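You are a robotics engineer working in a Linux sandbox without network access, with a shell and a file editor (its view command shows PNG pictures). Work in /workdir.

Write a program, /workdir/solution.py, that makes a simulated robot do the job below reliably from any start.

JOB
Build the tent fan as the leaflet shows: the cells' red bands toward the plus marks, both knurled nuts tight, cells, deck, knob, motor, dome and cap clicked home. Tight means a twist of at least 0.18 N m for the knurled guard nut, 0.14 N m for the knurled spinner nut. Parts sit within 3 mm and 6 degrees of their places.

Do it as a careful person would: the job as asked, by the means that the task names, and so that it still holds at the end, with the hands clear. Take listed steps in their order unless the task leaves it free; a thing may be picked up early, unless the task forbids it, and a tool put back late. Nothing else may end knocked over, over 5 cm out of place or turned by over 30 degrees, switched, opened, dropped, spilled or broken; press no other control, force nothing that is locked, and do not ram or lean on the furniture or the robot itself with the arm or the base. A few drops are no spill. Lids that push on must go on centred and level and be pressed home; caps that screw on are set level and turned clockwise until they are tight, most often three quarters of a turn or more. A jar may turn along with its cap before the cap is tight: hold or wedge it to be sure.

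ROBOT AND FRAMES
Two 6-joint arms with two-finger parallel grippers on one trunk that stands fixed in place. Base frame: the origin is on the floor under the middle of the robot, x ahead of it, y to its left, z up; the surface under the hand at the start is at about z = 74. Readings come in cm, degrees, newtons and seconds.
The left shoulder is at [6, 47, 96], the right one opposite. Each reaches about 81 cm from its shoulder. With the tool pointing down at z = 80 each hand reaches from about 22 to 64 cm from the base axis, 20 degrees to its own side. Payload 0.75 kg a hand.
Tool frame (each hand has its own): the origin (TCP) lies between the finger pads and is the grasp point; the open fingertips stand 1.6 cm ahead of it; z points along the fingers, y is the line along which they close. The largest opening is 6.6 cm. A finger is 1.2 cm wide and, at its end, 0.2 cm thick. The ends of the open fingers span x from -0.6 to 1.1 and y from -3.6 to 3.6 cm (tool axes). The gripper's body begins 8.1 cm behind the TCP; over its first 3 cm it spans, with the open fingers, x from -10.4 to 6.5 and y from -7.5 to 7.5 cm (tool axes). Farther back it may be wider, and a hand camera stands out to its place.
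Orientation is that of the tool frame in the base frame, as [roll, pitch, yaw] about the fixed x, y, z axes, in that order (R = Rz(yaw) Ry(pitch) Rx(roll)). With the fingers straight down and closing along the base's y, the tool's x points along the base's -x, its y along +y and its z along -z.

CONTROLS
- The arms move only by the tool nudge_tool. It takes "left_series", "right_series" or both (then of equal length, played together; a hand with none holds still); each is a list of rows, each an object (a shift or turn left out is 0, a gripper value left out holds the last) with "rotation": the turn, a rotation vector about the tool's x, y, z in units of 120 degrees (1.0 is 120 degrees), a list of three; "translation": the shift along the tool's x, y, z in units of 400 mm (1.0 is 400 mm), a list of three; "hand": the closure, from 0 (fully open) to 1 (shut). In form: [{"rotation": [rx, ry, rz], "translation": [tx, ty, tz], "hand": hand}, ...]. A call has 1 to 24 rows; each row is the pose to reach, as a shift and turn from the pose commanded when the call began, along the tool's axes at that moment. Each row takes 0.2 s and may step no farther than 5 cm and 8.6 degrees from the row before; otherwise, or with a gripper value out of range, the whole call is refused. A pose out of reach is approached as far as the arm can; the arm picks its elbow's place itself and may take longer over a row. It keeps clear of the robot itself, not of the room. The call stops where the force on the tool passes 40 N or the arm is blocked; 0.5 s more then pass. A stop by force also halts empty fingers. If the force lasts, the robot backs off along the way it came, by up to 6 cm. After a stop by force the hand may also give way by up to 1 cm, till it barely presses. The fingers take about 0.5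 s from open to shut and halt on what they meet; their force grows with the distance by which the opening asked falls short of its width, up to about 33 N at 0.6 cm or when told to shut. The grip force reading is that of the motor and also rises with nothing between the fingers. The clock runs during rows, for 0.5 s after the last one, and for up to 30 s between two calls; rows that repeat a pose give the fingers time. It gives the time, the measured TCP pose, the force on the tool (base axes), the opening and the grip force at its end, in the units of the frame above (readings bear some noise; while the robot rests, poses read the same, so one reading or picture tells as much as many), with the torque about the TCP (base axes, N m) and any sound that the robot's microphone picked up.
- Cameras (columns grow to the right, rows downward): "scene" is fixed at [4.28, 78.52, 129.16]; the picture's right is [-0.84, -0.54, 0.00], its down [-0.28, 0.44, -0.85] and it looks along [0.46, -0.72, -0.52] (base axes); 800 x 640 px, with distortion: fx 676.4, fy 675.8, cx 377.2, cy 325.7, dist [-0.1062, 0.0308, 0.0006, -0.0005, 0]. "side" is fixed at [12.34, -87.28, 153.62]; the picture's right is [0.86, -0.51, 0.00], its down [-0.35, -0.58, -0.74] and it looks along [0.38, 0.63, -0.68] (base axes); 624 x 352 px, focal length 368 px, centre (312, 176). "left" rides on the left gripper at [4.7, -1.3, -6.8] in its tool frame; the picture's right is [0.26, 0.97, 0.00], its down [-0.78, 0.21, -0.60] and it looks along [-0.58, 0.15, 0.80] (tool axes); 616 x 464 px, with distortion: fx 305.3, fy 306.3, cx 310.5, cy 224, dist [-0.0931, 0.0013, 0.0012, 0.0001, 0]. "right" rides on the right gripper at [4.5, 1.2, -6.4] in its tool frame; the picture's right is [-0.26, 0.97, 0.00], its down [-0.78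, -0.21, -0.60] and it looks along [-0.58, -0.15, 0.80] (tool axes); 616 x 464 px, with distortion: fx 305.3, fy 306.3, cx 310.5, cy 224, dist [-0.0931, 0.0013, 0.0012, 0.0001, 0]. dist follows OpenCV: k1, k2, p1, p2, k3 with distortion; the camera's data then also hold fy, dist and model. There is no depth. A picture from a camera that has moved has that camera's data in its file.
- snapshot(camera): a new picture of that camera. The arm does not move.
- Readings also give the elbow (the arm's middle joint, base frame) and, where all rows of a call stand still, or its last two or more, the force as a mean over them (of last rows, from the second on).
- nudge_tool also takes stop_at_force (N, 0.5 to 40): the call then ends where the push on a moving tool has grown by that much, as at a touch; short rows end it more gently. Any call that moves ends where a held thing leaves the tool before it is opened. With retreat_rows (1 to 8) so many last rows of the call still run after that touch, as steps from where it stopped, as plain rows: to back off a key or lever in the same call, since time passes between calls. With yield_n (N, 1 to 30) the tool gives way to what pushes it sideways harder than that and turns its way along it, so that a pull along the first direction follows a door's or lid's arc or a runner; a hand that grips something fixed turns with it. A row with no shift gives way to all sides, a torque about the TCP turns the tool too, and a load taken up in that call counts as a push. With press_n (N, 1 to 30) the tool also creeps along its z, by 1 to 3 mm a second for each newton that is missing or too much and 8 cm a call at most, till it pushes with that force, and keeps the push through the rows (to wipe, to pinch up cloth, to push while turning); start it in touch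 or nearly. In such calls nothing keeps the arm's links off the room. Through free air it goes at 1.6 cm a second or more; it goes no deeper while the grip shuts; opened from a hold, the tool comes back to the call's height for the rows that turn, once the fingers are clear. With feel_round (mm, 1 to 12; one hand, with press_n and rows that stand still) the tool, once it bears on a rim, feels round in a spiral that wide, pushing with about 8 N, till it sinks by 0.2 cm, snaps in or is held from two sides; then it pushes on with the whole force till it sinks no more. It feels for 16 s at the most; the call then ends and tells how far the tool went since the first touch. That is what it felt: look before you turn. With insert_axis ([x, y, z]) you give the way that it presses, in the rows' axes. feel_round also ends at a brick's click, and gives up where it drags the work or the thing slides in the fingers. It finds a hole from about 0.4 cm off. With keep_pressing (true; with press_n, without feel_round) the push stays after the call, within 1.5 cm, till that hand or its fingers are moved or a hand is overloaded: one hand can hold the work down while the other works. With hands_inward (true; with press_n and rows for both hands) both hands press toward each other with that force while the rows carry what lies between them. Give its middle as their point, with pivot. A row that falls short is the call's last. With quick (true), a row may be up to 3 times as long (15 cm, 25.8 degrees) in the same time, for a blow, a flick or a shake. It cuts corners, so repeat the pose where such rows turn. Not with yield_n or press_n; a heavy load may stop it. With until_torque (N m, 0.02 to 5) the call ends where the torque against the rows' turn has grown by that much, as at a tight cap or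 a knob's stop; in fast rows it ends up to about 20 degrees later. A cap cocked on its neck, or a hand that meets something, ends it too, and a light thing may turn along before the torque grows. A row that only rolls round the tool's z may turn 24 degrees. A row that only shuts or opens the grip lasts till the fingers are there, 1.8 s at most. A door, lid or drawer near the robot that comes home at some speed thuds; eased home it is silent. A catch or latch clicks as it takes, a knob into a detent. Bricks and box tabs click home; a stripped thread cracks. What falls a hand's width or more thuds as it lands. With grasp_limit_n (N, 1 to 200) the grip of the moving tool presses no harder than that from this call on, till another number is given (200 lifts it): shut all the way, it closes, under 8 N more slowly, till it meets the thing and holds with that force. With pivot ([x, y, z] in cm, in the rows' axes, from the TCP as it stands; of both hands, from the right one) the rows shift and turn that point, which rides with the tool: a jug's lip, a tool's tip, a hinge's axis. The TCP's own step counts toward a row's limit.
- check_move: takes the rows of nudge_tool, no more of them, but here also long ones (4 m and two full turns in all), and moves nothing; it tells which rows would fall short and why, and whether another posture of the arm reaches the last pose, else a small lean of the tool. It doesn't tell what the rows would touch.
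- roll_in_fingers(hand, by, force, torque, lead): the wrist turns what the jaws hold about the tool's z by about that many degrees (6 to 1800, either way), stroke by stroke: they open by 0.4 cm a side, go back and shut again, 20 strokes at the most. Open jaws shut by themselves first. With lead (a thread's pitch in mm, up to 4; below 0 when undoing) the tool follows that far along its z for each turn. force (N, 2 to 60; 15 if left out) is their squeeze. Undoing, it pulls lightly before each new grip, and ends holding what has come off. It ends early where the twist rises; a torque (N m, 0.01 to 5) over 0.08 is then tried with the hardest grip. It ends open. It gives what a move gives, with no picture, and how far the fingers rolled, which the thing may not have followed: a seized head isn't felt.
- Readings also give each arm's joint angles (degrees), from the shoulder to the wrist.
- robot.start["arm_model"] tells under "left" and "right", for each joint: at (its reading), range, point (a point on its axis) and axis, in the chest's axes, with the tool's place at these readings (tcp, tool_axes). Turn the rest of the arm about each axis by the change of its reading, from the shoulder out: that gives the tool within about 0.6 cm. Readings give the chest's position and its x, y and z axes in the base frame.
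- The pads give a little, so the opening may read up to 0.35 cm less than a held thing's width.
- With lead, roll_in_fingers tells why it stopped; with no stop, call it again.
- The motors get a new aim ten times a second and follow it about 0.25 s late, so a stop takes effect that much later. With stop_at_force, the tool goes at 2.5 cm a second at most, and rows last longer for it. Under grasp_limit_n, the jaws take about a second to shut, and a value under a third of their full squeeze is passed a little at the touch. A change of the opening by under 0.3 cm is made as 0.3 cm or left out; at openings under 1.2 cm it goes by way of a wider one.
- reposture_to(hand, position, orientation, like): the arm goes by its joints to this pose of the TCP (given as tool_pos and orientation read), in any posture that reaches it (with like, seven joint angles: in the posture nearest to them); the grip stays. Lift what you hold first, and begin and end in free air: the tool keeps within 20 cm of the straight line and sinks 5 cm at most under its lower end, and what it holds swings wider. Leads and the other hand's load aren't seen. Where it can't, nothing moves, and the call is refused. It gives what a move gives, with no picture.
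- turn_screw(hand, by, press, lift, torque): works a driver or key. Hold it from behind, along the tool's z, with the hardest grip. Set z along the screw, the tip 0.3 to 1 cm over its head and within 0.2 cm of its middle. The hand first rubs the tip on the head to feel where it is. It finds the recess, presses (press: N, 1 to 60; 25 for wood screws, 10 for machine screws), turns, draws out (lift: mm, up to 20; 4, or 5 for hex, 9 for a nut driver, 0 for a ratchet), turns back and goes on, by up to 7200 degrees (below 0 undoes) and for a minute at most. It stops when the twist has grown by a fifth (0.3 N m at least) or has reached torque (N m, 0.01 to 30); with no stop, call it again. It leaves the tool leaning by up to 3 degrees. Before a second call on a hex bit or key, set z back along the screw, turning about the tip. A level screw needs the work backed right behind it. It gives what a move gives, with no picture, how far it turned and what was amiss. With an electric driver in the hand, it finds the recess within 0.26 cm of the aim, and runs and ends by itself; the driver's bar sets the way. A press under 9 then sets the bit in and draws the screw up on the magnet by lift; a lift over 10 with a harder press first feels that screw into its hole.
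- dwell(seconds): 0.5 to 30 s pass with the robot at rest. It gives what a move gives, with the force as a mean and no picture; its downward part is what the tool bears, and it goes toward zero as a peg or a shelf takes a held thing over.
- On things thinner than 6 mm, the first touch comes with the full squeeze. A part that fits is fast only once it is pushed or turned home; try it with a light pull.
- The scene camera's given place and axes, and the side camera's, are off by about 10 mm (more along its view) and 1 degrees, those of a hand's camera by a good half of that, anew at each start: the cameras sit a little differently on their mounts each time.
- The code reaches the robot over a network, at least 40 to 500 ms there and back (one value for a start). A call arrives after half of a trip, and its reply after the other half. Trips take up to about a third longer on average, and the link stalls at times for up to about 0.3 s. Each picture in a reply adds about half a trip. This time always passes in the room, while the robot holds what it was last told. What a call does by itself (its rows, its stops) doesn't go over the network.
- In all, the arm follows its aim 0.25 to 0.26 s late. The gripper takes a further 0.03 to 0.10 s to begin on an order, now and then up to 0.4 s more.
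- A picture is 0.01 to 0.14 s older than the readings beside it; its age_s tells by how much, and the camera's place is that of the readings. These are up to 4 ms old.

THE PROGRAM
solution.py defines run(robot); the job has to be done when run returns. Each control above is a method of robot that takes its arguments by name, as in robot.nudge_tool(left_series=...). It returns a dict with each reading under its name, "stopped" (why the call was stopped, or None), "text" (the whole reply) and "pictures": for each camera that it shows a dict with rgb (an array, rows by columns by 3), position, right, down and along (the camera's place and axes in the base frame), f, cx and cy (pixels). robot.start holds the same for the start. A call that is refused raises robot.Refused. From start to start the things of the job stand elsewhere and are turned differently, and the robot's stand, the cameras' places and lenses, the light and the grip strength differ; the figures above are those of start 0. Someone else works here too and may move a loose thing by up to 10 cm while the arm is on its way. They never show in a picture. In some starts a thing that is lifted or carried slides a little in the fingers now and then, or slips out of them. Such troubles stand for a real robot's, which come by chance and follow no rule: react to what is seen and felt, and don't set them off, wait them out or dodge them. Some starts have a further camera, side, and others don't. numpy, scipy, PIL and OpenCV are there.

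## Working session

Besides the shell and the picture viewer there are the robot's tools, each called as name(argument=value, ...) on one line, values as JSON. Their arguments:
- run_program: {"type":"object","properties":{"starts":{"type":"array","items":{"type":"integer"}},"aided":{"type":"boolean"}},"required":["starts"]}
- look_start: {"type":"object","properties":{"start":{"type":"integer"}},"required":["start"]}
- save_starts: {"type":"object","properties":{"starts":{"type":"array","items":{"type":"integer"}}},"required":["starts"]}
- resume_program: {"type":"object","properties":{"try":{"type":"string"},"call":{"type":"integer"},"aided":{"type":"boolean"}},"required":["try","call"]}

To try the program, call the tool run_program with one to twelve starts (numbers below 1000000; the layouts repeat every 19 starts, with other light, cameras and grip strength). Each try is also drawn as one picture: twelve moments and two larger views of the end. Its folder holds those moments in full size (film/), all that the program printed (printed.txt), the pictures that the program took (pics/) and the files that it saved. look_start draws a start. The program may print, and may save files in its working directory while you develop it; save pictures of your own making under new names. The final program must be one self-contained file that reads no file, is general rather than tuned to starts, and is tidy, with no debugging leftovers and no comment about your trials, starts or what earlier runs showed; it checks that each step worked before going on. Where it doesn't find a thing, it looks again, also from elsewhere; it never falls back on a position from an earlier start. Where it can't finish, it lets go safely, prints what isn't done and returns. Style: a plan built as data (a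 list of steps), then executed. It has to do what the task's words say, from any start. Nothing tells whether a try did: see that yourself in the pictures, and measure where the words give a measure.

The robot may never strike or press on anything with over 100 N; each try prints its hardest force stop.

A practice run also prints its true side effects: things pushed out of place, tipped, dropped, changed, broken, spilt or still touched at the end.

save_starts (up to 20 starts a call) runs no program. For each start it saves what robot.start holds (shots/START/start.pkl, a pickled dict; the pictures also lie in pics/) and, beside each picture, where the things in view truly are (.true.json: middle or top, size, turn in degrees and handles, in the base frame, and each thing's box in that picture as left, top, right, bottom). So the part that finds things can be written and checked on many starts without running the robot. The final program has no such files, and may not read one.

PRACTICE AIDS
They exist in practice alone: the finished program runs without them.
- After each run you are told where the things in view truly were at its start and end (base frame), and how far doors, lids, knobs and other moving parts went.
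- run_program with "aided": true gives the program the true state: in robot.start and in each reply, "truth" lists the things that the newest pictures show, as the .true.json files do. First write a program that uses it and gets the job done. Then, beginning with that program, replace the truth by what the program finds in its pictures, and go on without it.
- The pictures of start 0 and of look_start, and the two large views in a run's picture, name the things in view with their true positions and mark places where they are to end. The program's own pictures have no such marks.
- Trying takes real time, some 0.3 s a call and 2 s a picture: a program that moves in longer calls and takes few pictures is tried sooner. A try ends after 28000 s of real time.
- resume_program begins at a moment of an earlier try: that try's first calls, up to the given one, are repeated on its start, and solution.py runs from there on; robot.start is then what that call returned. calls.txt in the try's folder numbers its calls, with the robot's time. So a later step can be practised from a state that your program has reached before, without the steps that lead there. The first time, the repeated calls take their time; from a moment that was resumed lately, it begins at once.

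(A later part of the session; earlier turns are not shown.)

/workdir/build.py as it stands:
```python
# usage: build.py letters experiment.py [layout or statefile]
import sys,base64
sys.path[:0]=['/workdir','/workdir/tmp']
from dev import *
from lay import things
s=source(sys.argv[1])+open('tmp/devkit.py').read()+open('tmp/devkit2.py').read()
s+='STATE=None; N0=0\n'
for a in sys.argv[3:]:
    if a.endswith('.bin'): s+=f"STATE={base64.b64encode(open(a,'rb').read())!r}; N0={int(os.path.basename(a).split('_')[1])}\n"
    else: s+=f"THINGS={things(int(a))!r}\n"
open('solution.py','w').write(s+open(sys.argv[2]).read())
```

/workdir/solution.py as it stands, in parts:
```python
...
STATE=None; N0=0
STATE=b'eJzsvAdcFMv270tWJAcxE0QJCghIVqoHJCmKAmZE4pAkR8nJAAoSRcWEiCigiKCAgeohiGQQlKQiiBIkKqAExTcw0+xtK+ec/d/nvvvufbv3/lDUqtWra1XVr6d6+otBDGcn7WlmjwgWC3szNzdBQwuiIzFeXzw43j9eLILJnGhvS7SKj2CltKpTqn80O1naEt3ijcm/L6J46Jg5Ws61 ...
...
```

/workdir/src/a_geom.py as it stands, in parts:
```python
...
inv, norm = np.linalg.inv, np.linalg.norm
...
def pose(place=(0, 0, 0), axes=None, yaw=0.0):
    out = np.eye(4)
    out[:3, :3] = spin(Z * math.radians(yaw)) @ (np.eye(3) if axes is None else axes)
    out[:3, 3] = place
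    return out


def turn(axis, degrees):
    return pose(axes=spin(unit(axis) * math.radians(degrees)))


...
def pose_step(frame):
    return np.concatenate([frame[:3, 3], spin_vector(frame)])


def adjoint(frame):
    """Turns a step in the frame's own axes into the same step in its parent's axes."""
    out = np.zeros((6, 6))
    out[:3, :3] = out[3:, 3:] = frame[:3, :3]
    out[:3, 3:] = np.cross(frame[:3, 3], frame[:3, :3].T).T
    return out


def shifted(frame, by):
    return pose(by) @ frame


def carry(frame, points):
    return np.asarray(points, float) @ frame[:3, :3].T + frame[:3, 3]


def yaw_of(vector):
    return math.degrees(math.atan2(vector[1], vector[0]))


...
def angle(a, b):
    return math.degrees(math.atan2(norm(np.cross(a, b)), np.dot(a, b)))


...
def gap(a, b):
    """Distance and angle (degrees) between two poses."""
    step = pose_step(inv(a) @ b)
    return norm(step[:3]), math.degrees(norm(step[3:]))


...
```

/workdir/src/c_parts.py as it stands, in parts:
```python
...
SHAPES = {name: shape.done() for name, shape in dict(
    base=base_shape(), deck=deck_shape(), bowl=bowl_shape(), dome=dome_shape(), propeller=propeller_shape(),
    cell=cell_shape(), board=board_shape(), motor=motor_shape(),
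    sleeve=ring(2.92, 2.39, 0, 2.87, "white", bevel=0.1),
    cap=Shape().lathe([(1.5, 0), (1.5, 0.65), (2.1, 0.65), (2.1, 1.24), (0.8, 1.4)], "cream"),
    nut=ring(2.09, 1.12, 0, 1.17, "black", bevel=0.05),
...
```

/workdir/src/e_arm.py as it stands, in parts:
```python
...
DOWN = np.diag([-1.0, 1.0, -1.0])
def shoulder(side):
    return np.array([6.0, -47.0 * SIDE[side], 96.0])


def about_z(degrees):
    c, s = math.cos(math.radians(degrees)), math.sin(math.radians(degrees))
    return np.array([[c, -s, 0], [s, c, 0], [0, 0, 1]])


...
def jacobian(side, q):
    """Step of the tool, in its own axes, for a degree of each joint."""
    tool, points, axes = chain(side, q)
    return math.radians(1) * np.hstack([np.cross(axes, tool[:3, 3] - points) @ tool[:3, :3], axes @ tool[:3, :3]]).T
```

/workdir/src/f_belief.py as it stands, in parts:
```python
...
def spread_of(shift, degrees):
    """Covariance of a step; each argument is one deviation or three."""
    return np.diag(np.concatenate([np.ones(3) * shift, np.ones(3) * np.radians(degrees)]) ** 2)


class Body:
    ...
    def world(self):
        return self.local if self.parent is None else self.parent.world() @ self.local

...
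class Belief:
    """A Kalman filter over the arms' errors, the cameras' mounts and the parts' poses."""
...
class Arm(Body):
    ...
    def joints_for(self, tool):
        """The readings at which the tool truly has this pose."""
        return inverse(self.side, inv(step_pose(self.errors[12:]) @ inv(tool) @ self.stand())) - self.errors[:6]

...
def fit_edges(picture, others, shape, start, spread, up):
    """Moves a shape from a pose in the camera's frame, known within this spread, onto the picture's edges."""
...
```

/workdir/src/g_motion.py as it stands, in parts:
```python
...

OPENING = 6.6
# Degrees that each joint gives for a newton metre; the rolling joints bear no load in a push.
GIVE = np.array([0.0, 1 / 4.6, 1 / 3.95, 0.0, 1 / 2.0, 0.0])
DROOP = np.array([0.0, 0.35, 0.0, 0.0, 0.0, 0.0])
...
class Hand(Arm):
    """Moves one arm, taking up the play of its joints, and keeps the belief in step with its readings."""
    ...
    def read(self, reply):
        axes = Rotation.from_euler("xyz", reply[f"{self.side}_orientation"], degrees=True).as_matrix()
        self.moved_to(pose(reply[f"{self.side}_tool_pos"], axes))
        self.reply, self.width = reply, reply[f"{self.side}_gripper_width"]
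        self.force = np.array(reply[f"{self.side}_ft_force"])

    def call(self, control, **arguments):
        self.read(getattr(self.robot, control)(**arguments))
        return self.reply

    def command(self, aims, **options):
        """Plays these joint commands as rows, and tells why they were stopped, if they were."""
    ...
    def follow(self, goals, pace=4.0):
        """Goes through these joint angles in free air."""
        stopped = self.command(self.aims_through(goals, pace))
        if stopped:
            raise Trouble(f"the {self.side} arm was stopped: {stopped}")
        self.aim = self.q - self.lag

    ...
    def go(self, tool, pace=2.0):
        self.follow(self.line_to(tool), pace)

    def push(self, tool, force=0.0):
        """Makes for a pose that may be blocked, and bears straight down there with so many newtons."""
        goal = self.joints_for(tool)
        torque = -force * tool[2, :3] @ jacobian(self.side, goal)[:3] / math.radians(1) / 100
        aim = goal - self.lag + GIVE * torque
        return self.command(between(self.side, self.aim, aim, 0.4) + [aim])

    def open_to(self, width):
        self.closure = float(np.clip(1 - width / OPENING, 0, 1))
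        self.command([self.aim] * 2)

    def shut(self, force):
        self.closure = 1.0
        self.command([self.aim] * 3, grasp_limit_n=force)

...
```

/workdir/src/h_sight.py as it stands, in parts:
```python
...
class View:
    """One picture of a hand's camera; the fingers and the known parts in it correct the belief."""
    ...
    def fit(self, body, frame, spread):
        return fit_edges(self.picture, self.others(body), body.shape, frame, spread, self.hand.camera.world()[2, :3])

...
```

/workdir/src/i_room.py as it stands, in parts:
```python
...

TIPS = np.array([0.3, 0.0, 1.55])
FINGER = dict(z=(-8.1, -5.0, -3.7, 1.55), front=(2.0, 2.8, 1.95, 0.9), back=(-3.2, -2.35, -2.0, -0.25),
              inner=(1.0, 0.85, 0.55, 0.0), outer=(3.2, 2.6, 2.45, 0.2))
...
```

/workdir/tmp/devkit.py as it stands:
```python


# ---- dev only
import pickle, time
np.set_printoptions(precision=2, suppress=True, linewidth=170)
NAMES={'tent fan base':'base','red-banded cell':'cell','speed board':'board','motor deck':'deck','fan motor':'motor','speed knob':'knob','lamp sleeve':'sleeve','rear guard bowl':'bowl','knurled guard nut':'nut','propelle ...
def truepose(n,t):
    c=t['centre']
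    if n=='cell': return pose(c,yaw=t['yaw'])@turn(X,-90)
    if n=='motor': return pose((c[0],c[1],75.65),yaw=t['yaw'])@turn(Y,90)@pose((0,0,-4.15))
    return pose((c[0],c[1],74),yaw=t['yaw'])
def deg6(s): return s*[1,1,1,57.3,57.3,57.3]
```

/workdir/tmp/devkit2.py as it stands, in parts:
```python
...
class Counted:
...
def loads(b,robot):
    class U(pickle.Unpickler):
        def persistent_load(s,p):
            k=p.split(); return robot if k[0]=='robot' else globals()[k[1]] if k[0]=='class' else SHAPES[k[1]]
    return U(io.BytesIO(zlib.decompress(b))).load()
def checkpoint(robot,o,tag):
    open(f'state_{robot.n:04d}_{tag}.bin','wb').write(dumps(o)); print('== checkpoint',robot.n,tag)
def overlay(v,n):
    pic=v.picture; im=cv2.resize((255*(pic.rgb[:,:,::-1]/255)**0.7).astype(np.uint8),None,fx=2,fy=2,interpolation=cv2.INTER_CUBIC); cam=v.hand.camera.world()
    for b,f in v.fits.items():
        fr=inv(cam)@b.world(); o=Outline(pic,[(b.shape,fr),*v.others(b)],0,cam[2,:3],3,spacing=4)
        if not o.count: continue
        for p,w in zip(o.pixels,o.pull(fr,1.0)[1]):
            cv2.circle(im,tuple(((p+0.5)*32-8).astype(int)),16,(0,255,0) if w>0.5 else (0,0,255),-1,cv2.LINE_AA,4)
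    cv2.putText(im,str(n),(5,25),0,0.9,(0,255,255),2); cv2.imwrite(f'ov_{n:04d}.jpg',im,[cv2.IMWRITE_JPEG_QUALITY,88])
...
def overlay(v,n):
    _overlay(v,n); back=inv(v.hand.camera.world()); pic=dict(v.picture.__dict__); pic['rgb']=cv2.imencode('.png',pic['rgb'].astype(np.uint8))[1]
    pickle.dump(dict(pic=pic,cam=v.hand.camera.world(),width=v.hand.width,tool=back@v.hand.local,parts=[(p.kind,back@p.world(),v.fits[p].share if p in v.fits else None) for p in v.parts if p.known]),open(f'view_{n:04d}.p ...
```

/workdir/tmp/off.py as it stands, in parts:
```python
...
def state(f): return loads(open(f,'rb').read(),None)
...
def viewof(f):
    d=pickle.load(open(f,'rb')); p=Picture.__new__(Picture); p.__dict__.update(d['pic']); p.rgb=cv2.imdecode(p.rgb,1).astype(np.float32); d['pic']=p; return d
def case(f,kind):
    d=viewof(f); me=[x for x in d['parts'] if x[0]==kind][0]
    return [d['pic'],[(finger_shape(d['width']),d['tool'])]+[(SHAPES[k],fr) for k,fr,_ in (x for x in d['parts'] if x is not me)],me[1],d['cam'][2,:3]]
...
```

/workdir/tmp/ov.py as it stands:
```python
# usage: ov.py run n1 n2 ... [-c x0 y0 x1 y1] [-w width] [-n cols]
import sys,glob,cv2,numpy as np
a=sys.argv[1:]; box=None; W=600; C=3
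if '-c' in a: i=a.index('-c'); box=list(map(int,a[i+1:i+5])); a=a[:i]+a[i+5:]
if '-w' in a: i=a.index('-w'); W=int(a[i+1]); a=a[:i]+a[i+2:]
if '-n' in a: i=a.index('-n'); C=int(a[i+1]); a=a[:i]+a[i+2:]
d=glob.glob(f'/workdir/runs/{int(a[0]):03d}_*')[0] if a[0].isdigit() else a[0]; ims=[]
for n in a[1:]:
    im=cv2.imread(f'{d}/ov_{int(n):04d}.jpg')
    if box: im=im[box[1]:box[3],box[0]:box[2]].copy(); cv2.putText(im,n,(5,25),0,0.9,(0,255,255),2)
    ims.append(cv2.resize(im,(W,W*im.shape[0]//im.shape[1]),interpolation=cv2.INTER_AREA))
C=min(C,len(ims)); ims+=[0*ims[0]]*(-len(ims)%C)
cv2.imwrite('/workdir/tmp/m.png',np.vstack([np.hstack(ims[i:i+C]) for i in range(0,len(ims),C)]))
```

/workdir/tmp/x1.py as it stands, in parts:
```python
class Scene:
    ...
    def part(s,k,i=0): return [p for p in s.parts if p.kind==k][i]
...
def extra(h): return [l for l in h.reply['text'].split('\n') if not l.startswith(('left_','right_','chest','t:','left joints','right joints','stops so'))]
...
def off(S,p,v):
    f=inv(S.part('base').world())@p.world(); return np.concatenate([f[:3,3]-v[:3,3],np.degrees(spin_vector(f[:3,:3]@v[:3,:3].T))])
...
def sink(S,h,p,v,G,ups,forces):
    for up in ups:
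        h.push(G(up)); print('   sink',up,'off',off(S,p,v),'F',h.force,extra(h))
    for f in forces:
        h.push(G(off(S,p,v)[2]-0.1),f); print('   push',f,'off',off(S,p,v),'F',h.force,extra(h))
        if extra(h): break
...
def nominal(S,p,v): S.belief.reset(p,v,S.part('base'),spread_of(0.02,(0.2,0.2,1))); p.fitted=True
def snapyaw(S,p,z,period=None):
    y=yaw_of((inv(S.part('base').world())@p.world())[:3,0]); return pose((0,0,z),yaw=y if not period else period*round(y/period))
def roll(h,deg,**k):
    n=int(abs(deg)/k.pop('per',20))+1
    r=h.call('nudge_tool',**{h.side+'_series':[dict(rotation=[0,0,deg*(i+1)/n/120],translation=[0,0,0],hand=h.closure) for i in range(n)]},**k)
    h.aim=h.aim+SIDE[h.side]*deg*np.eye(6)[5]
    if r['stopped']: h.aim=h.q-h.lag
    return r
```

```bash
cd /workdir && tail -n +14 runs/022_start12/printed.txt | cut -c1-220 | head -24
```

```text
   sink 0.9 off [ 0.04  0.02  1.07 -0.1  -0.32  0.22] F [0.5 0.1 7.8] []
   sink 0.7 off [-0.01  0.04  0.64 -0.   -0.13  0.21] F [1.3 0.1 2.5] ['heard: pop']
   sink 0.5 off [ 0.01  0.03  0.63 -0.03 -0.26  0.21] F [-0.6 -0.2  7.9] []
[ 0.    0.04  0.62 -0.16 -0.39  0.18] 578 fin0.87 nut0.71 dec0.93 bow0.86 mot0.63 sle0.87 kno0.88
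== checkpoint 578 nut
579 q6 94.8 z 0.58 F [-2.4 -0.2  7.1] T [0.1, 0.03, 0.0] w 3.99 None []
580 q6 35.0 z 0.59 F [-2.9  0.6  7.6] T [0.01, 0.03, 0.02] w 3.99 None []
581 q6 -24.9 z 0.59 F [ 0.8 -0.8  5.8] T [0.0, 0.25, 0.05] w 3.99 None []
582 q6 -84.7 z 0.56 F [-3.6 -0.5  7.5] T [0.04, 0.05, 0.06] w 3.99 None []
583 q6 -144.5 z 0.55 F [-2.4 -0.6  5.8] T [0.01, -0.01, 0.09] w 3.99 None []
584 q6 -144.5 z 0.55 F [ 1.1  0.6 -0.4] T [-0.04, 0.12, 0.07] w 5.19 None ['heard: snap']
[ 0.04 -0.    0.56 -0.66 -0.16 61.48] 586 fin0.86 dec0.90 bow0.86 mot0.79 sle0.82 kno0.86 [[ 0.94 -0.35 -0.01 45.72]
 [ 0.35  0.94  0.   39.33]]
587 q6 154.4 z 0.56 F [0.2 0.8 5.5] T [0.18, 0.03, -0.02] w 3.99 None []
588 q6 95.0 z 0.58 F [-2.6  0.7  9.4] T [0.13, 0.12, 0.03] w 3.99 None ['heard: pop']
589 q6 35.0 z 0.63 F [-1.8  0.4  9. ] T [0.06, -0.01, -0.04] w 3.99 None []
590 q6 -25.0 z 0.66 F [-0.6 -0.9  5.8] T [0.07, -0.17, -0.01] w 3.99 None []
591 q6 -85.1 z 0.64 F [-2.1 -0.6  7.1] T [0.08, -0.19, -0.02] w 3.99 None []
592 q6 -144.5 z 0.60 F [-3.1  0.3  9. ] T [0.0, -0.01, 0.1] w 3.99 None []
593 q6 -144.2 z 0.61 F [ 1.4 -0.3  0.7] T [-0.05, 0.19, 0.01] w 5.19 None []
[  0.     0.05   0.53  -0.83   0.22 122.12] 595 fin0.84 dec0.77 bow0.84 mot0.77 sle0.70 kno0.85 [[ 0.91 -0.42 -0.01 45.55]
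 [ 0.42  0.91  0.   38.95]]
596 q6 154.2 z 0.53 F [ 1.9 -0.7  6.4] T [0.12, 0.14, -0.07] w 3.99 None []
597 q6 95.7 z 0.56 F [-0.6  0.   8.9] T [0.11, 0.1, 0.11] w 3.99 None []
```

```bash
cd /workdir && ./py tmp/ov.py 22 578 586 595 604 613 615 -w 500 -c 330 180 830 600; head -c 1500 runs/022_start12/calls.txt | head -5; tail -40 runs/022_start12/calls.txt | head -12 | cut -c1-200
```

```text
1 3.3 s nudge_tool
2 4.9 s nudge_tool
3 5.0 s snapshot
4 7.0 s nudge_tool
5 7.1 s snapshot
576 595.5 s nudge_tool
577 596.6 s nudge_tool
578 596.7 s snapshot
579 598.7 s nudge_tool
580 600.3 s nudge_tool
581 601.6 s nudge_tool
582 603.0 s nudge_tool
583 604.4 s nudge_tool
584 606.4 s nudge_tool
585 610.2 s nudge_tool
586 610.3 s snapshot
587 612.9 s nudge_tool
```

View /workdir/tmp/m.png

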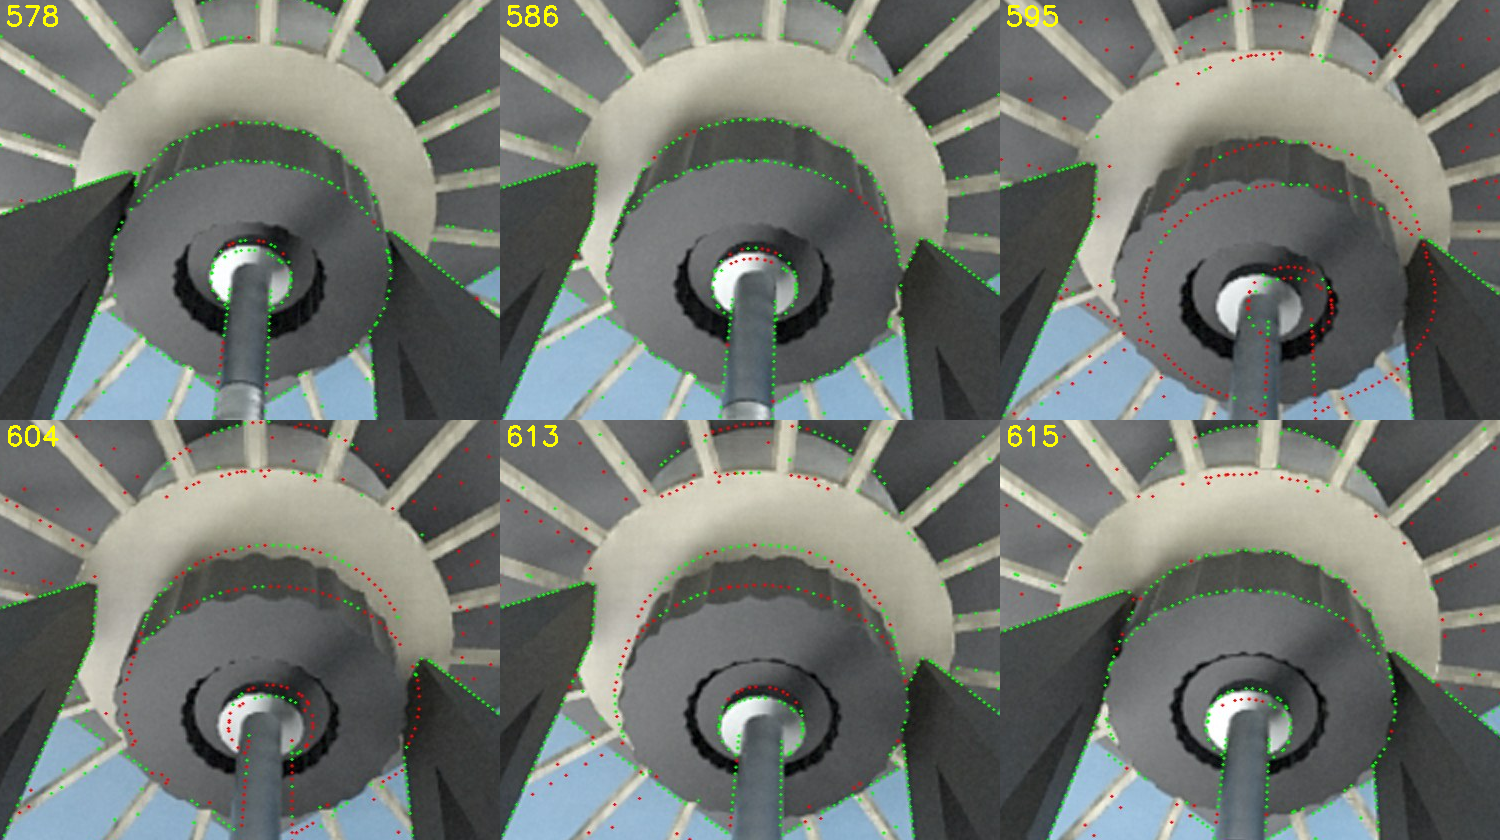

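```bash
cd /workdir && cat > tmp/t.py <<'EOF'
exec(open('/workdir/tmp/off.py').read())
for f in ('021_start12/state_0548_bowlin','021_start12/state_0570_nut','022_start12/state_0578_nut','022_start12/state_0614_snug'):
    S=state(f'runs/{f}.bin'); p=S.part('nut'); print(f,yaw_of(p.world()[:3,0]),p.world()[:3,3],S.hands['left'].local[:3,3],p.local[:3,3], S.hands['left'].reply['left_grasp_force'])
print(S.hands['left'].reply['text'])
for n in (578,586,595,604,613,615):
    d=viewof(f'runs/022_start12/view_{n:04d}.pkl'); out=[]
    for k in ('deck','sleeve','bowl','motor','nut'):
        c=case(f'runs/022_start12/view_{n:04d}.pkl',k); best=None
        for yaw in (range(0,18,3) if k=='bowl' else [0]):
            f=fit_edges(c[0],c[1],SHAPES[k],c[2]@turn(Z,yaw),spread_of(0.2,(0.5,0.5,2)),c[3])
            if best is None or f.share>best.share: best=f
        out.append(f"{k} {(d['cam']@best.frame)[:3,3]-[45.7,39.4,74]} {best.share:.2f}")
    print(n,*out)
EOF
./py tmp/t.py
```

```text
021_start12/state_0548_bowlin 44.32775507184332 [33.12  2.1  73.99] [45.17 46.99 91.04] [33.12  2.1  73.99] 0.0
021_start12/state_0570_nut 96.01579545213758 [45.76 39.35 82.3 ] [46.07 39.27 83.92] [0.32 0.02 1.62] 22.6
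022_start12/state_0578_nut -109.19681078523305 [45.69 39.38 81.21] [45.65 39.42 82.86] [0.04 0.01 1.65] 22.1
022_start12/state_0614_snug 135.14601361417553 [45.85 39.35 81.07] [45.66 39.45 82.3 ] [ 0.19 -0.03  1.23] 22.3
t: 660.8
left_tool_pos: [45.69, 39.45, 82.41]
left_orientation: [178.6, -1.1, -34.0]
left_ft_force: [-2.4, 0.3, 5.8]
left_mean force: [-2.23, 0.33, 6.68]
left_ft_torque: [-0.04, -0.22, 0.01]
left_gripper_width: 4.08
left_grasp_force: 22.3
left_joint angles: [9.9, 22.6, 0.0, 106.7, 2.2, 50.3, 154.4]
left_elbow: [22.8, 44.09, 121.39]
right_tool_pos: [29.62, -46.8, 97.81]
right_orientation: [178.7, 0.2, 180.0]
right_ft_force: [4.8, 0.5, 0.8]
right_mean force: [4.43, 0.18, -0.06]
right_ft_torque: [-0.06, -0.2, 0.01]
right_gripper_width: 5.28
right_grasp_force: 0.0
right_joint angles: [-0.6, -21.1, 0.0, 127.3, 1.4, 73.7, -1.1]
right_elbow: [0.7, -46.92, 126.09]
left joints allow a turn about the tool's z of: [330.0, -20.0]
chest position: [-0.0, -0.02, 95.99]
chest axes: [[1.0, 0.0, 0.0001], [0.0, 1.0, 0.0001], [-0.0001, -0.0001, 1.0]]
578 deck [ 0.04 -0.05  2.52] 0.93 sleeve [ 0.11 -0.01  3.34] 0.87 bowl [-0.07  0.01  6.38] 0.86 motor [-0.07 -0.    3.29] 0.72 nut [ 0.01 -0.03  7.24] 0.72
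586 deck [ 0.02 -0.05  2.52] 0.93 sleeve [ 0.09 -0.01  3.33] 0.85 bowl [-0.07 -0.01  6.39] 0.85 motor [-0.   -0.04  3.34] 0.73 nut [ 0.02 -0.05  7.17] 0.73
595 deck [ 0.01 -0.    2.48] 0.53 sleeve [ 0.13 -0.02  3.5 ] 0.59 bowl [0.06 0.01 6.46] 0.84 motor [-0.11  0.03  3.4 ] 0.76 nut [-0.01 -0.01  7.16] 0.58
604 deck [-0.   -0.06  2.53] 0.73 sleeve [0.09 0.07 3.58] 0.52 bowl [ 0.05 -0.    6.48] 0.84 motor [-0.18  0.04  3.41] 0.77 nut [-0.02 -0.01  7.11] 0.70
613 deck [ 0.   -0.05  2.54] 0.88 sleeve [0.11 0.01 3.42] 0.00 bowl [ 0.07 -0.    6.51] 0.85 motor [-0.18  0.01  3.44] 0.81 nut [-0.02 -0.01  7.07] 0.71
615 deck [-0.   -0.03  2.53] 0.88 sleeve [0.06 0.06 3.42] 0.00 bowl [0.1  0.06 6.5 ] 0.86 motor [-0.1   0.05  3.4 ] 0.76 nut [0.   0.03 6.99] 0.66
```

```bash
cd /workdir && cat >> tmp/x1.py <<'EOF'
def survey_stack(S,h,kinds):
    v=View(h,[q for q in S.parts if q.kind in('base','deck','knob')]); v.parts=S.parts; overlay(v,h.robot.n); out=[]; back=inv(h.camera.world()); B=inv(S.part('base').world())
    for k in kinds:
        p=S.part(k); f=max((v.fit(p,back@p.world()@turn(Z,a),spread_of(0.15,(1.5,1.5,2))) for a in (range(0,18,3) if k=='bowl' else [0])),key=lambda f:f.share)
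        w=B@h.camera.world()@f.frame; out.append(f"{k} {w[:3,3]} t{angle(w[:3,2],Z):.1f} y{yaw_of(w[:3,0]):.0f} s{f.share:.2f}")
        if k in('nut','spinner') and f.share>0.55: p.local=inv(p.parent.world())@h.camera.world()@f.frame
    print('   ',h.robot.n,*out,'base',S.part('base').world()[:2,3],'%.1f'%yaw_of(S.part('base').world()[:3,0]),'tips %.2f'%(carry(h.local,TIPS)[2]-74))
def tell(h): print(h.robot.n,'q6 %.1f'%h.q[5],'F',h.force,'T',h.reply[h.side+'_ft_torque'],'w',h.width,h.reply['stopped'],extra(h))
EOF
cat > tmp/x1b.py <<'EOF'
def run(robot):
    robot=Counted(robot,N0); S=loads(base64.b64decode(STATE),robot); L,R=S.hands['left'],S.hands['right']
    p=S.part('nut'); b=S.part('base'); v=snapyaw(S,p,6.66); G=lambda up: shifted(b.world()@v,up*Z)@inv(p.local)
    nominal(S,S.part('bowl'),snapyaw(S,S.part('bowl'),6.4))
    sink(S,L,p,v,G,[1.5,1.3,1.1,0.95,0.85],[]); L.open_to(5.2); tell(L); L.load=None
    nominal(S,p,shifted(v,0.62*Z)); K=('motor','bowl','nut'); survey_stack(S,L,K)
    goal=pose(carry(b.world(),(0,0,7.28+0.3+1.55)),DOWN,yaw_of(-L.local[:3,0]))
    L.go(goal); survey_stack(S,L,K); L.go(goal); checkpoint(robot,S,'dropped'); print(L.local)
    for k in range(8):
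        L.call('roll_in_fingers',hand='left',by=360,force=6,torque=0.25,lead=1.0); tell(L); L.aim=L.q-L.lag; L.closure=1-L.width/OPENING
        survey_stack(S,L,K)
        if L.reply['stopped']: break
    checkpoint(robot,S,'rolled')
EOF
cat tmp/x1.py tmp/x1b.py > tmp/x.py; ./py build.py abcdefghij tmp/x.py runs/021_start12/state_0570*.bin
```

```text
(no output)
```

resume_program(try="021_start12", call=570)

```text
start 12: the program ran to its end; ended at 809 s after 16 calls; force stops 0; side effects: tf rear is still touched; tf nut is still touched; picture: runs/023_start12/film.png
truly, at the start (base frame, cm): tent fan base middle [41.9, -2.1, 75.5], turned -8.0 degrees; speed board middle [27.6, 18.7, 75.6], turned 25.0 degrees; lamp sleeve middle [31.7, 44.8, 75.4], turned -116.0 degrees; rear guard bowl middle [63.4, 43.5, 75.9], turned 95.0 degrees; propeller middle [44.6, -26.0, 75.2], turned 155.0 degrees; red-banded cell middle [27.5, 32.3, 74.9], turned -159.0 degrees; red-banded cell middle [30.6, 9.3, 74.9], turned -69.0 degrees; red-banded cell middle [41.1, 24.6, 74.9], turned -31.0 degrees; red-banded cell middle [38.9, 10.3, 74.9], turned 61.0 degrees; motor deck middle [55.8, 14.0, 74.9], turned 1.0 degrees; speed knob middle [52.3, 2.4, 74.7], turned 171.0 degrees; fan motor middle [53.6, 27.2, 75.6], turned -31.0 degrees; knurled guard nut middle [56.5, -6.5, 74.6], turned 51.0 degrees; knurled spinner nut middle [32.5, -28.1, 74.8], turned -92.0 degrees; domed guard middle [45.6, -47.0, 76.1], turned 147.0 degrees; hub cap middle [60.3, -18.8, 74.7], turned -172.0 degrees
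truly, at the end (base frame, cm): tent fan base middle [45.8, 39.4, 75.5], turned 20.0 degrees; lamp sleeve middle [45.9, 39.4, 78.8], turned -84.0 degrees; rear guard bowl middle [45.8, 39.4, 82.3], turned 53.0 degrees; propeller middle [44.6, -26.0, 75.2], turned 155.0 degrees; motor deck middle [45.8, 39.4, 77.5], turned 20.0 degrees; speed knob middle [51.3, 36.7, 78.2], turned -102.0 degrees; fan motor middle [45.8, 39.3, 81.6], turned -71.0 degrees; knurled guard nut middle [45.8, 39.3, 81.7], turned 38.0 degrees; knurled spinner nut middle [32.5, -28.1, 74.8], turned -92.0 degrees; domed guard middle [45.6, -47.0, 76.1], turned 147.0 degrees; hub cap middle [60.3, -18.8, 74.7], turned -172.0 degrees
   sink 1.5 off [-0.05  0.03  1.5   0.1   0.01 -0.01] F [ 1.1 -0.8  2. ] []
   sink 1.3 off [-0.02 -0.01  1.25  0.09  0.01 -0.02] F [0.5 0.9 2.6] []
   sink 1.1 off [ 0.02 -0.02  1.1   0.09  0.01 -0.02] F [0.  0.8 1.5] []
   sink 0.95 off [-0.01 -0.    0.95  0.04 -0.07  0.07] F [1.2 0.2 2.9] []
   sink 0.85 off [ 0.01 -0.    0.82  0.04 -0.07  0.07] F [0.8 0.4 2.2] []
576 q6 2.1 F [1.1 0.8 3.4] T [0.07, 0.16, 0.0] w 5.22 None []
    577 motor [-0.14  0.06  3.47] t1.2 y91 s0.72 bowl [-0.06  0.08  6.44] t0.2 y45 s0.90 nut [0.02 0.01 7.29] t0.7 y75 s0.72 base [45.72 39.33] 20.7 tips 7.50
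    579 motor [-0.13  0.08  3.45] t1.2 y91 s0.73 bowl [-0.05  0.1   6.43] t0.1 y63 s0.89 nut [0.02 0.03 7.29] t0.8 y75 s0.72 base [45.72 39.33] 20.7 tips 7.40
== checkpoint 580 dropped
[[-0.99  0.16  0.   45.76]
 [ 0.16  0.99  0.   39.27]
 [-0.    0.   -1.   83.25]
 [ 0.    0.    0.    1.  ]]
581 q6 -113.0 F [3.2 0.  0.2] T [0.06, 0.17, -0.02] w 6.6 None ['fingers rolled: 330.0', 'strokes: 5']
    582 motor [-0.03 -0.02  3.47] t0.8 y91 s0.73 bowl [-0.04 -0.06  6.46] t0.1 y58 s0.88 nut [-0.01  0.02  7.26] t1.1 y74 s0.69 base [45.72 39.33] 20.7 tips 6.93
583 q6 -99.0 F [-3.5  0.6  0.3] T [-0.06, 0.01, 0.08] w 6.57 None ['fingers rolled: 220.0', 'strokes: 4']
    584 motor [-0.07 -0.11  3.43] t0.3 y91 s0.70 bowl [-0.06 -0.03  6.46] t0.1 y36 s0.89 nut [-0.01 -0.01  7.14] t1.3 y75 s0.71 base [45.72 39.33] 20.7 tips 7.10
585 q6 -175.0 F [1.9 1.  5.2] T [-0.05, 0.19, 0.05] w 4.02 it has come off its thread and is still held ['heard: pop', 'fingers rolled: 189.0', 'strokes: 3', 'stopped: it has come off its thread and is still held']
    586 motor [0.06 0.02 3.37] t2.1 y91 s0.65 bowl [0.05 0.15 6.49] t1.0 y50 s0.86 nut [-0.04  0.05  7.04] t2.6 y77 s0.49 base [45.73 39.32] 20.6 tips 6.74
== checkpoint 586 rolled
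```

```bash
cd /workdir && cut -c1-260 runs/023_start12/printed.txt | head -22
```

```text
   sink 1.5 off [-0.05  0.03  1.5   0.1   0.01 -0.01] F [ 1.1 -0.8  2. ] []
   sink 1.3 off [-0.02 -0.01  1.25  0.09  0.01 -0.02] F [0.5 0.9 2.6] []
   sink 1.1 off [ 0.02 -0.02  1.1   0.09  0.01 -0.02] F [0.  0.8 1.5] []
   sink 0.95 off [-0.01 -0.    0.95  0.04 -0.07  0.07] F [1.2 0.2 2.9] []
   sink 0.85 off [ 0.01 -0.    0.82  0.04 -0.07  0.07] F [0.8 0.4 2.2] []
576 q6 2.1 F [1.1 0.8 3.4] T [0.07, 0.16, 0.0] w 5.22 None []
    577 motor [-0.14  0.06  3.47] t1.2 y91 s0.72 bowl [-0.06  0.08  6.44] t0.2 y45 s0.90 nut [0.02 0.01 7.29] t0.7 y75 s0.72 base [45.72 39.33] 20.7 tips 7.50
    579 motor [-0.13  0.08  3.45] t1.2 y91 s0.73 bowl [-0.05  0.1   6.43] t0.1 y63 s0.89 nut [0.02 0.03 7.29] t0.8 y75 s0.72 base [45.72 39.33] 20.7 tips 7.40
== checkpoint 580 dropped
[[-0.99  0.16  0.   45.76]
 [ 0.16  0.99  0.   39.27]
 [-0.    0.   -1.   83.25]
 [ 0.    0.    0.    1.  ]]
581 q6 -113.0 F [3.2 0.  0.2] T [0.06, 0.17, -0.02] w 6.6 None ['fingers rolled: 330.0', 'strokes: 5']
    582 motor [-0.03 -0.02  3.47] t0.8 y91 s0.73 bowl [-0.04 -0.06  6.46] t0.1 y58 s0.88 nut [-0.01  0.02  7.26] t1.1 y74 s0.69 base [45.72 39.33] 20.7 tips 6.93
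583 q6 -99.0 F [-3.5  0.6  0.3] T [-0.06, 0.01, 0.08] w 6.57 None ['fingers rolled: 220.0', 'strokes: 4']
    584 motor [-0.07 -0.11  3.43] t0.3 y91 s0.70 bowl [-0.06 -0.03  6.46] t0.1 y36 s0.89 nut [-0.01 -0.01  7.14] t1.3 y75 s0.71 base [45.72 39.33] 20.7 tips 7.10
585 q6 -175.0 F [1.9 1.  5.2] T [-0.05, 0.19, 0.05] w 4.02 it has come off its thread and is still held ['heard: pop', 'fingers rolled: 189.0', 'strokes: 3', 'stopped: it has come off its thread and is still held']
    586 motor [0.06 0.02 3.37] t2.1 y91 s0.65 bowl [0.05 0.15 6.49] t1.0 y50 s0.86 nut [-0.04  0.05  7.04] t2.6 y77 s0.49 base [45.73 39.32] 20.6 tips 6.74
== checkpoint 586 rolled
```

```bash
cd /workdir && cat > tmp/x1b.py <<'EOF'
def run(robot):
    robot=Counted(robot,N0); S=loads(base64.b64decode(STATE),robot); L,R=S.hands['left'],S.hands['right']
    p=S.part('nut'); b=S.part('base'); K=('motor','bowl','nut')
    roll(L,-150)
    for k in range(10):
        survey_stack(S,L,K)
        goal=pose(carry(b.world(),(0,0,p.local[2,3]+0.45+1.55)),DOWN,yaw_of(-L.local[:3,0]))
        for _ in range(2):
            if gap(goal,L.local)[0]>0.06: L.push(goal)
        print('      off',deg6(pose_step(inv(goal)@L.local)))
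        L.shut(6); tell(L); r=roll(L,300,until_torque=0.15); tell(L); stop=r['stopped']; q=L.q[5]
        L.open_to(5.2); 
        if extra(L): tell(L)
        roll(L,q-152)
        if stop: break
    survey_stack(S,L,K); checkpoint(robot,S,'rolled')
EOF
cat tmp/x1.py tmp/x1b.py > tmp/x.py; ./py build.py abcdefghij tmp/x.py runs/023_start12/state_0580*.bin
```

```text
(no output)
```

resume_program(try="023_start12", call=580)

```text
start 12: the program ran to its end; ended at 682 s after 44 calls; force stops 0; side effects: none; picture: runs/024_start12/film.png
truly, at the start (base frame, cm): tent fan base middle [41.9, -2.1, 75.5], turned -8.0 degrees; speed board middle [27.6, 18.7, 75.6], turned 25.0 degrees; lamp sleeve middle [31.7, 44.8, 75.4], turned -116.0 degrees; rear guard bowl middle [63.4, 43.5, 75.9], turned 95.0 degrees; propeller middle [44.6, -26.0, 75.2], turned 155.0 degrees; red-banded cell middle [27.5, 32.3, 74.9], turned -159.0 degrees; red-banded cell middle [30.6, 9.3, 74.9], turned -69.0 degrees; red-banded cell middle [41.1, 24.6, 74.9], turned -31.0 degrees; red-banded cell middle [38.9, 10.3, 74.9], turned 61.0 degrees; motor deck middle [55.8, 14.0, 74.9], turned 1.0 degrees; speed knob middle [52.3, 2.4, 74.7], turned 171.0 degrees; fan motor middle [53.6, 27.2, 75.6], turned -31.0 degrees; knurled guard nut middle [56.5, -6.5, 74.6], turned 51.0 degrees; knurled spinner nut middle [32.5, -28.1, 74.8], turned -92.0 degrees; domed guard middle [45.6, -47.0, 76.1], turned 147.0 degrees; hub cap middle [60.3, -18.8, 74.7], turned -172.0 degrees
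truly, at the end (base frame, cm): tent fan base middle [45.7, 39.4, 75.5], turned 20.0 degrees; lamp sleeve middle [45.8, 39.4, 78.8], turned -84.0 degrees; rear guard bowl middle [45.7, 39.3, 82.4], turned 80.0 degrees; propeller middle [44.6, -26.0, 75.2], turned 155.0 degrees; motor deck middle [45.7, 39.4, 77.5], turned 20.0 degrees; speed knob middle [51.3, 36.7, 78.2], turned -102.0 degrees; fan motor middle [45.7, 39.4, 81.7], turned -70.0 degrees; knurled guard nut middle [45.7, 39.4, 81.6], turned -81.0 degrees; knurled spinner nut middle [32.5, -28.1, 74.8], turned -92.0 degrees; domed guard middle [45.6, -47.0, 76.1], turned 147.0 degrees; hub cap middle [60.3, -18.8, 74.7], turned -172.0 degrees
    582 motor [ 0.09 -0.05  3.48] t1.2 y91 s0.73 bowl [-0.08  0.14  6.45] t0.2 y63 s0.86 nut [-0.    0.07  7.33] t0.5 y74 s0.75 base [45.72 39.33] 20.7 tips 7.80
      off [ 0.02 -0.16 -0.05  0.1  -0.08 -0.01]
585 q6 151.6 F [ 2.3 -2.  -0.3] T [-0.01, -0.13, 0.0] w 4.02 None []
586 q6 -148.2 F [-0.4 -0.5 -0.5] T [0.02, 0.19, 0.02] w 4.02 None ['heard: pop']
    589 motor [ 0.08 -0.04  3.58] t1.2 y91 s0.70 bowl [0.   0.12 6.57] t0.1 y67 s0.86 nut [0.01 0.08 7.37] t1.4 y74 s0.72 base [45.72 39.33] 20.7 tips 8.03
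      off [ 0.18 -0.25 -0.25  0.53  0.53 -0.08]
592 q6 151.1 F [ 2.6 -1.  -0.8] T [0.08, 0.17, -0.02] w 4.05 None []
593 q6 -147.9 F [ 0.9 -1.4 -0.3] T [-0.11, -0.04, 0.08] w 4.05 None []
    596 motor [ 0.09 -0.04  3.6 ] t1.2 y91 s0.70 bowl [-0.01  0.1   6.58] t0.1 y67 s0.87 nut [-0.    0.07  7.3 ] t1.1 y75 s0.74 base [45.72 39.33] 20.7 tips 8.02
      off [ 0.15 -0.23 -0.32  0.54  0.64 -0.08]
599 q6 151.2 F [ 1.2 -0.3  0.2] T [0.0, -0.13, 0.01] w 4.02 None []
600 q6 -148.3 F [ 2.7 -1.4  0.4] T [0.03, 0.2, 0.08] w 4.02 None []
    603 motor [-0.02  0.07  3.45] t1.7 y91 s0.67 bowl [0.04 0.08 6.58] t0.1 y52 s0.86 nut [0.   0.07 7.21] t1.6 y75 s0.74 base [45.72 39.33] 20.7 tips 8.03
      off [ 0.09 -0.29 -0.42  0.58  0.46 -0.02]
606 q6 151.6 F [-0.1  0.   0.2] T [0.0, -0.05, 0.02] w 4.05 None []
607 q6 -147.7 F [ 0.1 -1.  -0.2] T [-0.09, 0.08, 0.06] w 4.02 None []
    610 motor [ 0.07 -0.08  3.62] t1.2 y91 s0.67 bowl [-0.    0.01  6.58] t0.1 y53 s0.87 nut [0.01 0.06 7.13] t1.2 y74 s0.80 base [45.72 39.33] 20.6 tips 8.04
      off [ 0.19 -0.27 -0.51  0.57  0.88 -0.23]
613 q6 151.2 F [ 1.5 -0.3  0.6] T [0.07, 0.14, 0.0] w 4.05 None []
614 q6 -148.6 F [ 1.4 -1.2 -0.6] T [-0.05, 0.12, -0.02] w 4.02 None []
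    617 motor [0.01 0.05 3.41] t2.3 y91 s0.73 bowl [0.08 0.   6.58] t0.1 y58 s0.86 nut [0.04 0.06 7.06] t1.4 y74 s0.81 base [45.72 39.33] 20.6 tips 8.05
      off [ 0.22 -0.28 -0.57  0.53  0.87 -0.08]
620 q6 151.3 F [-0.6 -0.1  0.5] T [-0.07, -0.12, 0.04] w 4.02 None []
621 q6 29.7 F [ 0.5 -0.5  3.4] T [-0.15, -0.04, 0.01] w 3.66 stopped in row 7 (left hand): the held thing left the tool; the commanded pose is now the measured one ['stopped in row 7 (left hand): the held thing left the tool; the commanded pose is now the measured one']
    624 motor [ 0.06 -0.06  3.56] t1.5 y91 s0.67 bowl [-0.03 -0.    6.58] t0.1 y59 s0.86 nut [-0.02  0.04  7.01] t1.5 y74 s0.78 base [45.72 39.33] 20.6 tips 8.10
== checkpoint 624 rolled
```

```bash
cd /workdir && cut -c1-260 runs/024_start12/printed.txt | head -26
```

```text
    582 motor [ 0.09 -0.05  3.48] t1.2 y91 s0.73 bowl [-0.08  0.14  6.45] t0.2 y63 s0.86 nut [-0.    0.07  7.33] t0.5 y74 s0.75 base [45.72 39.33] 20.7 tips 7.80
      off [ 0.02 -0.16 -0.05  0.1  -0.08 -0.01]
585 q6 151.6 F [ 2.3 -2.  -0.3] T [-0.01, -0.13, 0.0] w 4.02 None []
586 q6 -148.2 F [-0.4 -0.5 -0.5] T [0.02, 0.19, 0.02] w 4.02 None ['heard: pop']
    589 motor [ 0.08 -0.04  3.58] t1.2 y91 s0.70 bowl [0.   0.12 6.57] t0.1 y67 s0.86 nut [0.01 0.08 7.37] t1.4 y74 s0.72 base [45.72 39.33] 20.7 tips 8.03
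      off [ 0.18 -0.25 -0.25  0.53  0.53 -0.08]
592 q6 151.1 F [ 2.6 -1.  -0.8] T [0.08, 0.17, -0.02] w 4.05 None []
593 q6 -147.9 F [ 0.9 -1.4 -0.3] T [-0.11, -0.04, 0.08] w 4.05 None []
    596 motor [ 0.09 -0.04  3.6 ] t1.2 y91 s0.70 bowl [-0.01  0.1   6.58] t0.1 y67 s0.87 nut [-0.    0.07  7.3 ] t1.1 y75 s0.74 base [45.72 39.33] 20.7 tips 8.02
      off [ 0.15 -0.23 -0.32  0.54  0.64 -0.08]
599 q6 151.2 F [ 1.2 -0.3  0.2] T [0.0, -0.13, 0.01] w 4.02 None []
600 q6 -148.3 F [ 2.7 -1.4  0.4] T [0.03, 0.2, 0.08] w 4.02 None []
    603 motor [-0.02  0.07  3.45] t1.7 y91 s0.67 bowl [0.04 0.08 6.58] t0.1 y52 s0.86 nut [0.   0.07 7.21] t1.6 y75 s0.74 base [45.72 39.33] 20.7 tips 8.03
      off [ 0.09 -0.29 -0.42  0.58  0.46 -0.02]
606 q6 151.6 F [-0.1  0.   0.2] T [0.0, -0.05, 0.02] w 4.05 None []
607 q6 -147.7 F [ 0.1 -1.  -0.2] T [-0.09, 0.08, 0.06] w 4.02 None []
    610 motor [ 0.07 -0.08  3.62] t1.2 y91 s0.67 bowl [-0.    0.01  6.58] t0.1 y53 s0.87 nut [0.01 0.06 7.13] t1.2 y74 s0.80 base [45.72 39.33] 20.6 tips 8.04
      off [ 0.19 -0.27 -0.51  0.57  0.88 -0.23]
613 q6 151.2 F [ 1.5 -0.3  0.6] T [0.07, 0.14, 0.0] w 4.05 None []
614 q6 -148.6 F [ 1.4 -1.2 -0.6] T [-0.05, 0.12, -0.02] w 4.02 None []
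    617 motor [0.01 0.05 3.41] t2.3 y91 s0.73 bowl [0.08 0.   6.58] t0.1 y58 s0.86 nut [0.04 0.06 7.06] t1.4 y74 s0.81 base [45.72 39.33] 20.6 tips 8.05
      off [ 0.22 -0.28 -0.57  0.53  0.87 -0.08]
620 q6 151.3 F [-0.6 -0.1  0.5] T [-0.07, -0.12, 0.04] w 4.02 None []
621 q6 29.7 F [ 0.5 -0.5  3.4] T [-0.15, -0.04, 0.01] w 3.66 stopped in row 7 (left hand): the held thing left the tool; the commanded pose is now the measured one ['stopped in row 7 (left hand): the held thing left the tool; the commanded pose is now the meas
    624 motor [ 0.06 -0.06  3.56] t1.5 y91 s0.67 bowl [-0.03 -0.    6.58] t0.1 y59 s0.86 nut [-0.02  0.04  7.01] t1.5 y74 s0.78 base [45.72 39.33] 20.6 tips 8.10
== checkpoint 624 rolled
```

```bash
cd /workdir && python3 - <<'EOF'
f='src/g_motion.py'; s=open(f).read()
s=s.replace('''    def push(self, tool, force=0.0):''','''    def creep(self, tool, point=TIPS):
        """A last small move of a point of the tool: the two joints with least friction take up its sideways error."""
        miss, light = carry(tool, point) - carry(self.local, point), [0, 4]
        goal = self.joints_for(shifted(self.local, miss[2] * Z)) if abs(miss[2]) > 0.15 else self.q.copy()
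        steps = self.local[:3, :3] @ (adjoint(pose(-point)) @ jacobian(self.side, self.q))[:3, light]
        goal[light] += np.linalg.lstsq(steps[:2], miss[:2], rcond=0.1)[0]
        self.follow([goal], 1.0)

    def push(self, tool, force=0.0):''').replace('''OPENING = 6.6
''','''OPENING = 6.6
TIPS = np.array([0.3, 0.0, 1.55])
''')
open(f,'w').write(s)
f='src/i_room.py'; s=open(f).read()
s=s.replace('''TIPS = np.array([0.3, 0.0, 1.55])
''',''); open(f,'w').write(s)
EOF
cat > tmp/x2.py <<'EOF'
def run(robot):
    robot=Counted(robot,N0); B=Belief(); L=Hand(robot,B,'left'); rng=np.random.default_rng(0); E=[]
    for k in range(14):
        r,a=rng.uniform(34,54),rng.uniform(-0.6,0.2); c=shoulder('left')+[r*math.cos(a),r*math.sin(a),0]; c[2]=rng.uniform(84,88)
        T=pose(c,DOWN,math.degrees(a)+rng.uniform(-90,90)); L.follow([L.joints_for(shifted(T,5*Z))]); row=[]
        def e(G): m=about_z(-math.degrees(a))@(carry(L.local,TIPS)-carry(G,TIPS)); row.append([*m,gap(L.local,G)[1]])
        for up in (3,2): G=shifted(T,up*Z); L.go(G); e(G)
        for up in (1.6,1.2,0.9,0.9,0.9,0.9): G=shifted(T,up*Z); L.creep(G); e(G)
        for up in (0.6,0.3,0): G=shifted(T,up*Z); L.push(G); e(G)
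        E.append(row)
    E=np.array(E); print(np.sqrt((E**2).mean(0)).T*100); print(np.abs(E).max(0).T*100); print(E.mean(0).T*100)
EOF
./py build.py abcdefghij tmp/x2.py
```

```text
(no output)
```

run_program(starts=[12])

```text
start 12: the program ran to its end; ended at 179 s after 169 calls; force stops 0; side effects: none; picture: runs/025_start12/film.png
truly, at the start (base frame, cm): tent fan base middle [41.9, -2.1, 75.5], turned -8.0 degrees; speed board middle [27.6, 18.7, 75.6], turned 25.0 degrees; lamp sleeve middle [31.7, 44.8, 75.4], turned -116.0 degrees; rear guard bowl middle [63.4, 43.5, 75.9], turned 95.0 degrees; propeller middle [44.6, -26.0, 75.2], turned 155.0 degrees; red-banded cell middle [27.5, 32.3, 74.9], turned -159.0 degrees; red-banded cell middle [30.6, 9.3, 74.9], turned -69.0 degrees; red-banded cell middle [41.1, 24.6, 74.9], turned -31.0 degrees; red-banded cell middle [38.9, 10.3, 74.9], turned 61.0 degrees; motor deck middle [55.8, 14.0, 74.9], turned 1.0 degrees; speed knob middle [52.3, 2.4, 74.7], turned 171.0 degrees; fan motor middle [53.6, 27.2, 75.6], turned -31.0 degrees; knurled guard nut middle [56.5, -6.5, 74.6], turned 51.0 degrees; knurled spinner nut middle [32.5, -28.1, 74.8], turned -92.0 degrees; domed guard middle [45.6, -47.0, 76.1], turned 147.0 degrees; hub cap middle [60.3, -18.8, 74.7], turned -172.0 degrees
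truly, at the end (base frame, cm): tent fan base middle [41.9, -2.1, 75.5], turned -8.0 degrees; speed board middle [27.6, 18.7, 75.6], turned 25.0 degrees; lamp sleeve middle [31.7, 44.8, 75.4], turned -116.0 degrees; rear guard bowl middle [63.4, 43.5, 75.9], turned 95.0 degrees; propeller middle [44.6, -26.0, 75.2], turned 155.0 degrees; red-banded cell middle [27.5, 32.3, 74.9], turned -159.0 degrees; red-banded cell middle [30.6, 9.3, 74.9], turned -69.0 degrees; red-banded cell middle [41.1, 24.6, 74.9], turned -31.0 degrees; red-banded cell middle [38.9, 10.3, 74.9], turned 61.0 degrees; motor deck middle [55.8, 14.0, 74.9], turned 1.0 degrees; speed knob middle [52.3, 2.4, 74.7], turned 171.0 degrees; fan motor middle [53.6, 27.2, 75.6], turned -31.0 degrees; knurled guard nut middle [56.5, -6.5, 74.6], turned 51.0 degrees; knurled spinner nut middle [32.5, -28.1, 74.8], turned -92.0 degrees; domed guard middle [45.6, -47.0, 76.1], turned 147.0 degrees; hub cap middle [60.3, -18.8, 74.7], turned -172.0 degrees
[[ 7.41  5.27  4.41  4.63  3.65  8.65 12.93  8.83 18.47 21.73 25.95]
 [11.34 10.08  5.39  4.18  3.5   3.94  3.76  4.45  6.03  6.77  6.09]
 [ 9.78  5.1   7.5   3.91  5.41 13.09 15.94 15.66 26.42 38.93 49.17]
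 [40.78 33.79 34.39 34.26 36.87 42.76 39.97 47.47 48.56 60.61 75.99]]
[[ 16.12  10.39  10.56   9.98   6.46  23.81  38.38  14.51  39.35  54.69  58.21]
 [ 21.63  18.37  11.13   7.     6.08   7.72   6.34   9.4   12.86  13.86  12.66]
 [ 21.88  10.86  20.51   7.22  12.23  28.05  32.32  30.67  59.73  89.73 117.76]
 [ 70.7   65.44  56.7   57.96  57.96  73.48  63.4   81.72  77.02 130.54 165.98]]
[[ 1.34 -1.2   2.23  0.77 -0.39 -5.79  2.72 -2.19  1.42  7.15 10.21]
 [ 5.76  0.77 -0.18 -1.45 -0.02 -0.44 -0.39  0.09  3.47  3.36  3.57]
 [ 2.76 -0.6  -2.82  2.   -0.49 -9.86 -2.08 -0.64  9.36 21.03 29.08]
 [37.65 29.88 30.98 31.39 33.31 38.71 36.33 43.59 43.75 52.7  60.76]]
```

```bash
cd /workdir && cat > tmp/x2.py <<'EOF'
def run(robot):
    robot=Counted(robot,N0); B=Belief(); L=Hand(robot,B,'left'); q0=np.array([10,25,100,0,55,0.]); E=np.eye(6)
    for name,wig,rep in (('plain',0,1),('rep',0,4),('wig1',1,1),('wig4',4,1)):
        L.follow([q0-3]); L.follow([q0],1.0); a=L.aim.copy(); s=L.q.copy(); out=[]
        for k in range(1,11):
            aim=a+0.15*k*E[4]; L.command([aim+wig*E[5]]*bool(wig)+[aim]*rep); out.append(L.q-s)
        print(name); print(np.array(out).T[[1,2,4]])
EOF
./py build.py abcdefghij tmp/x2.py
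```

```text
(no output)
```

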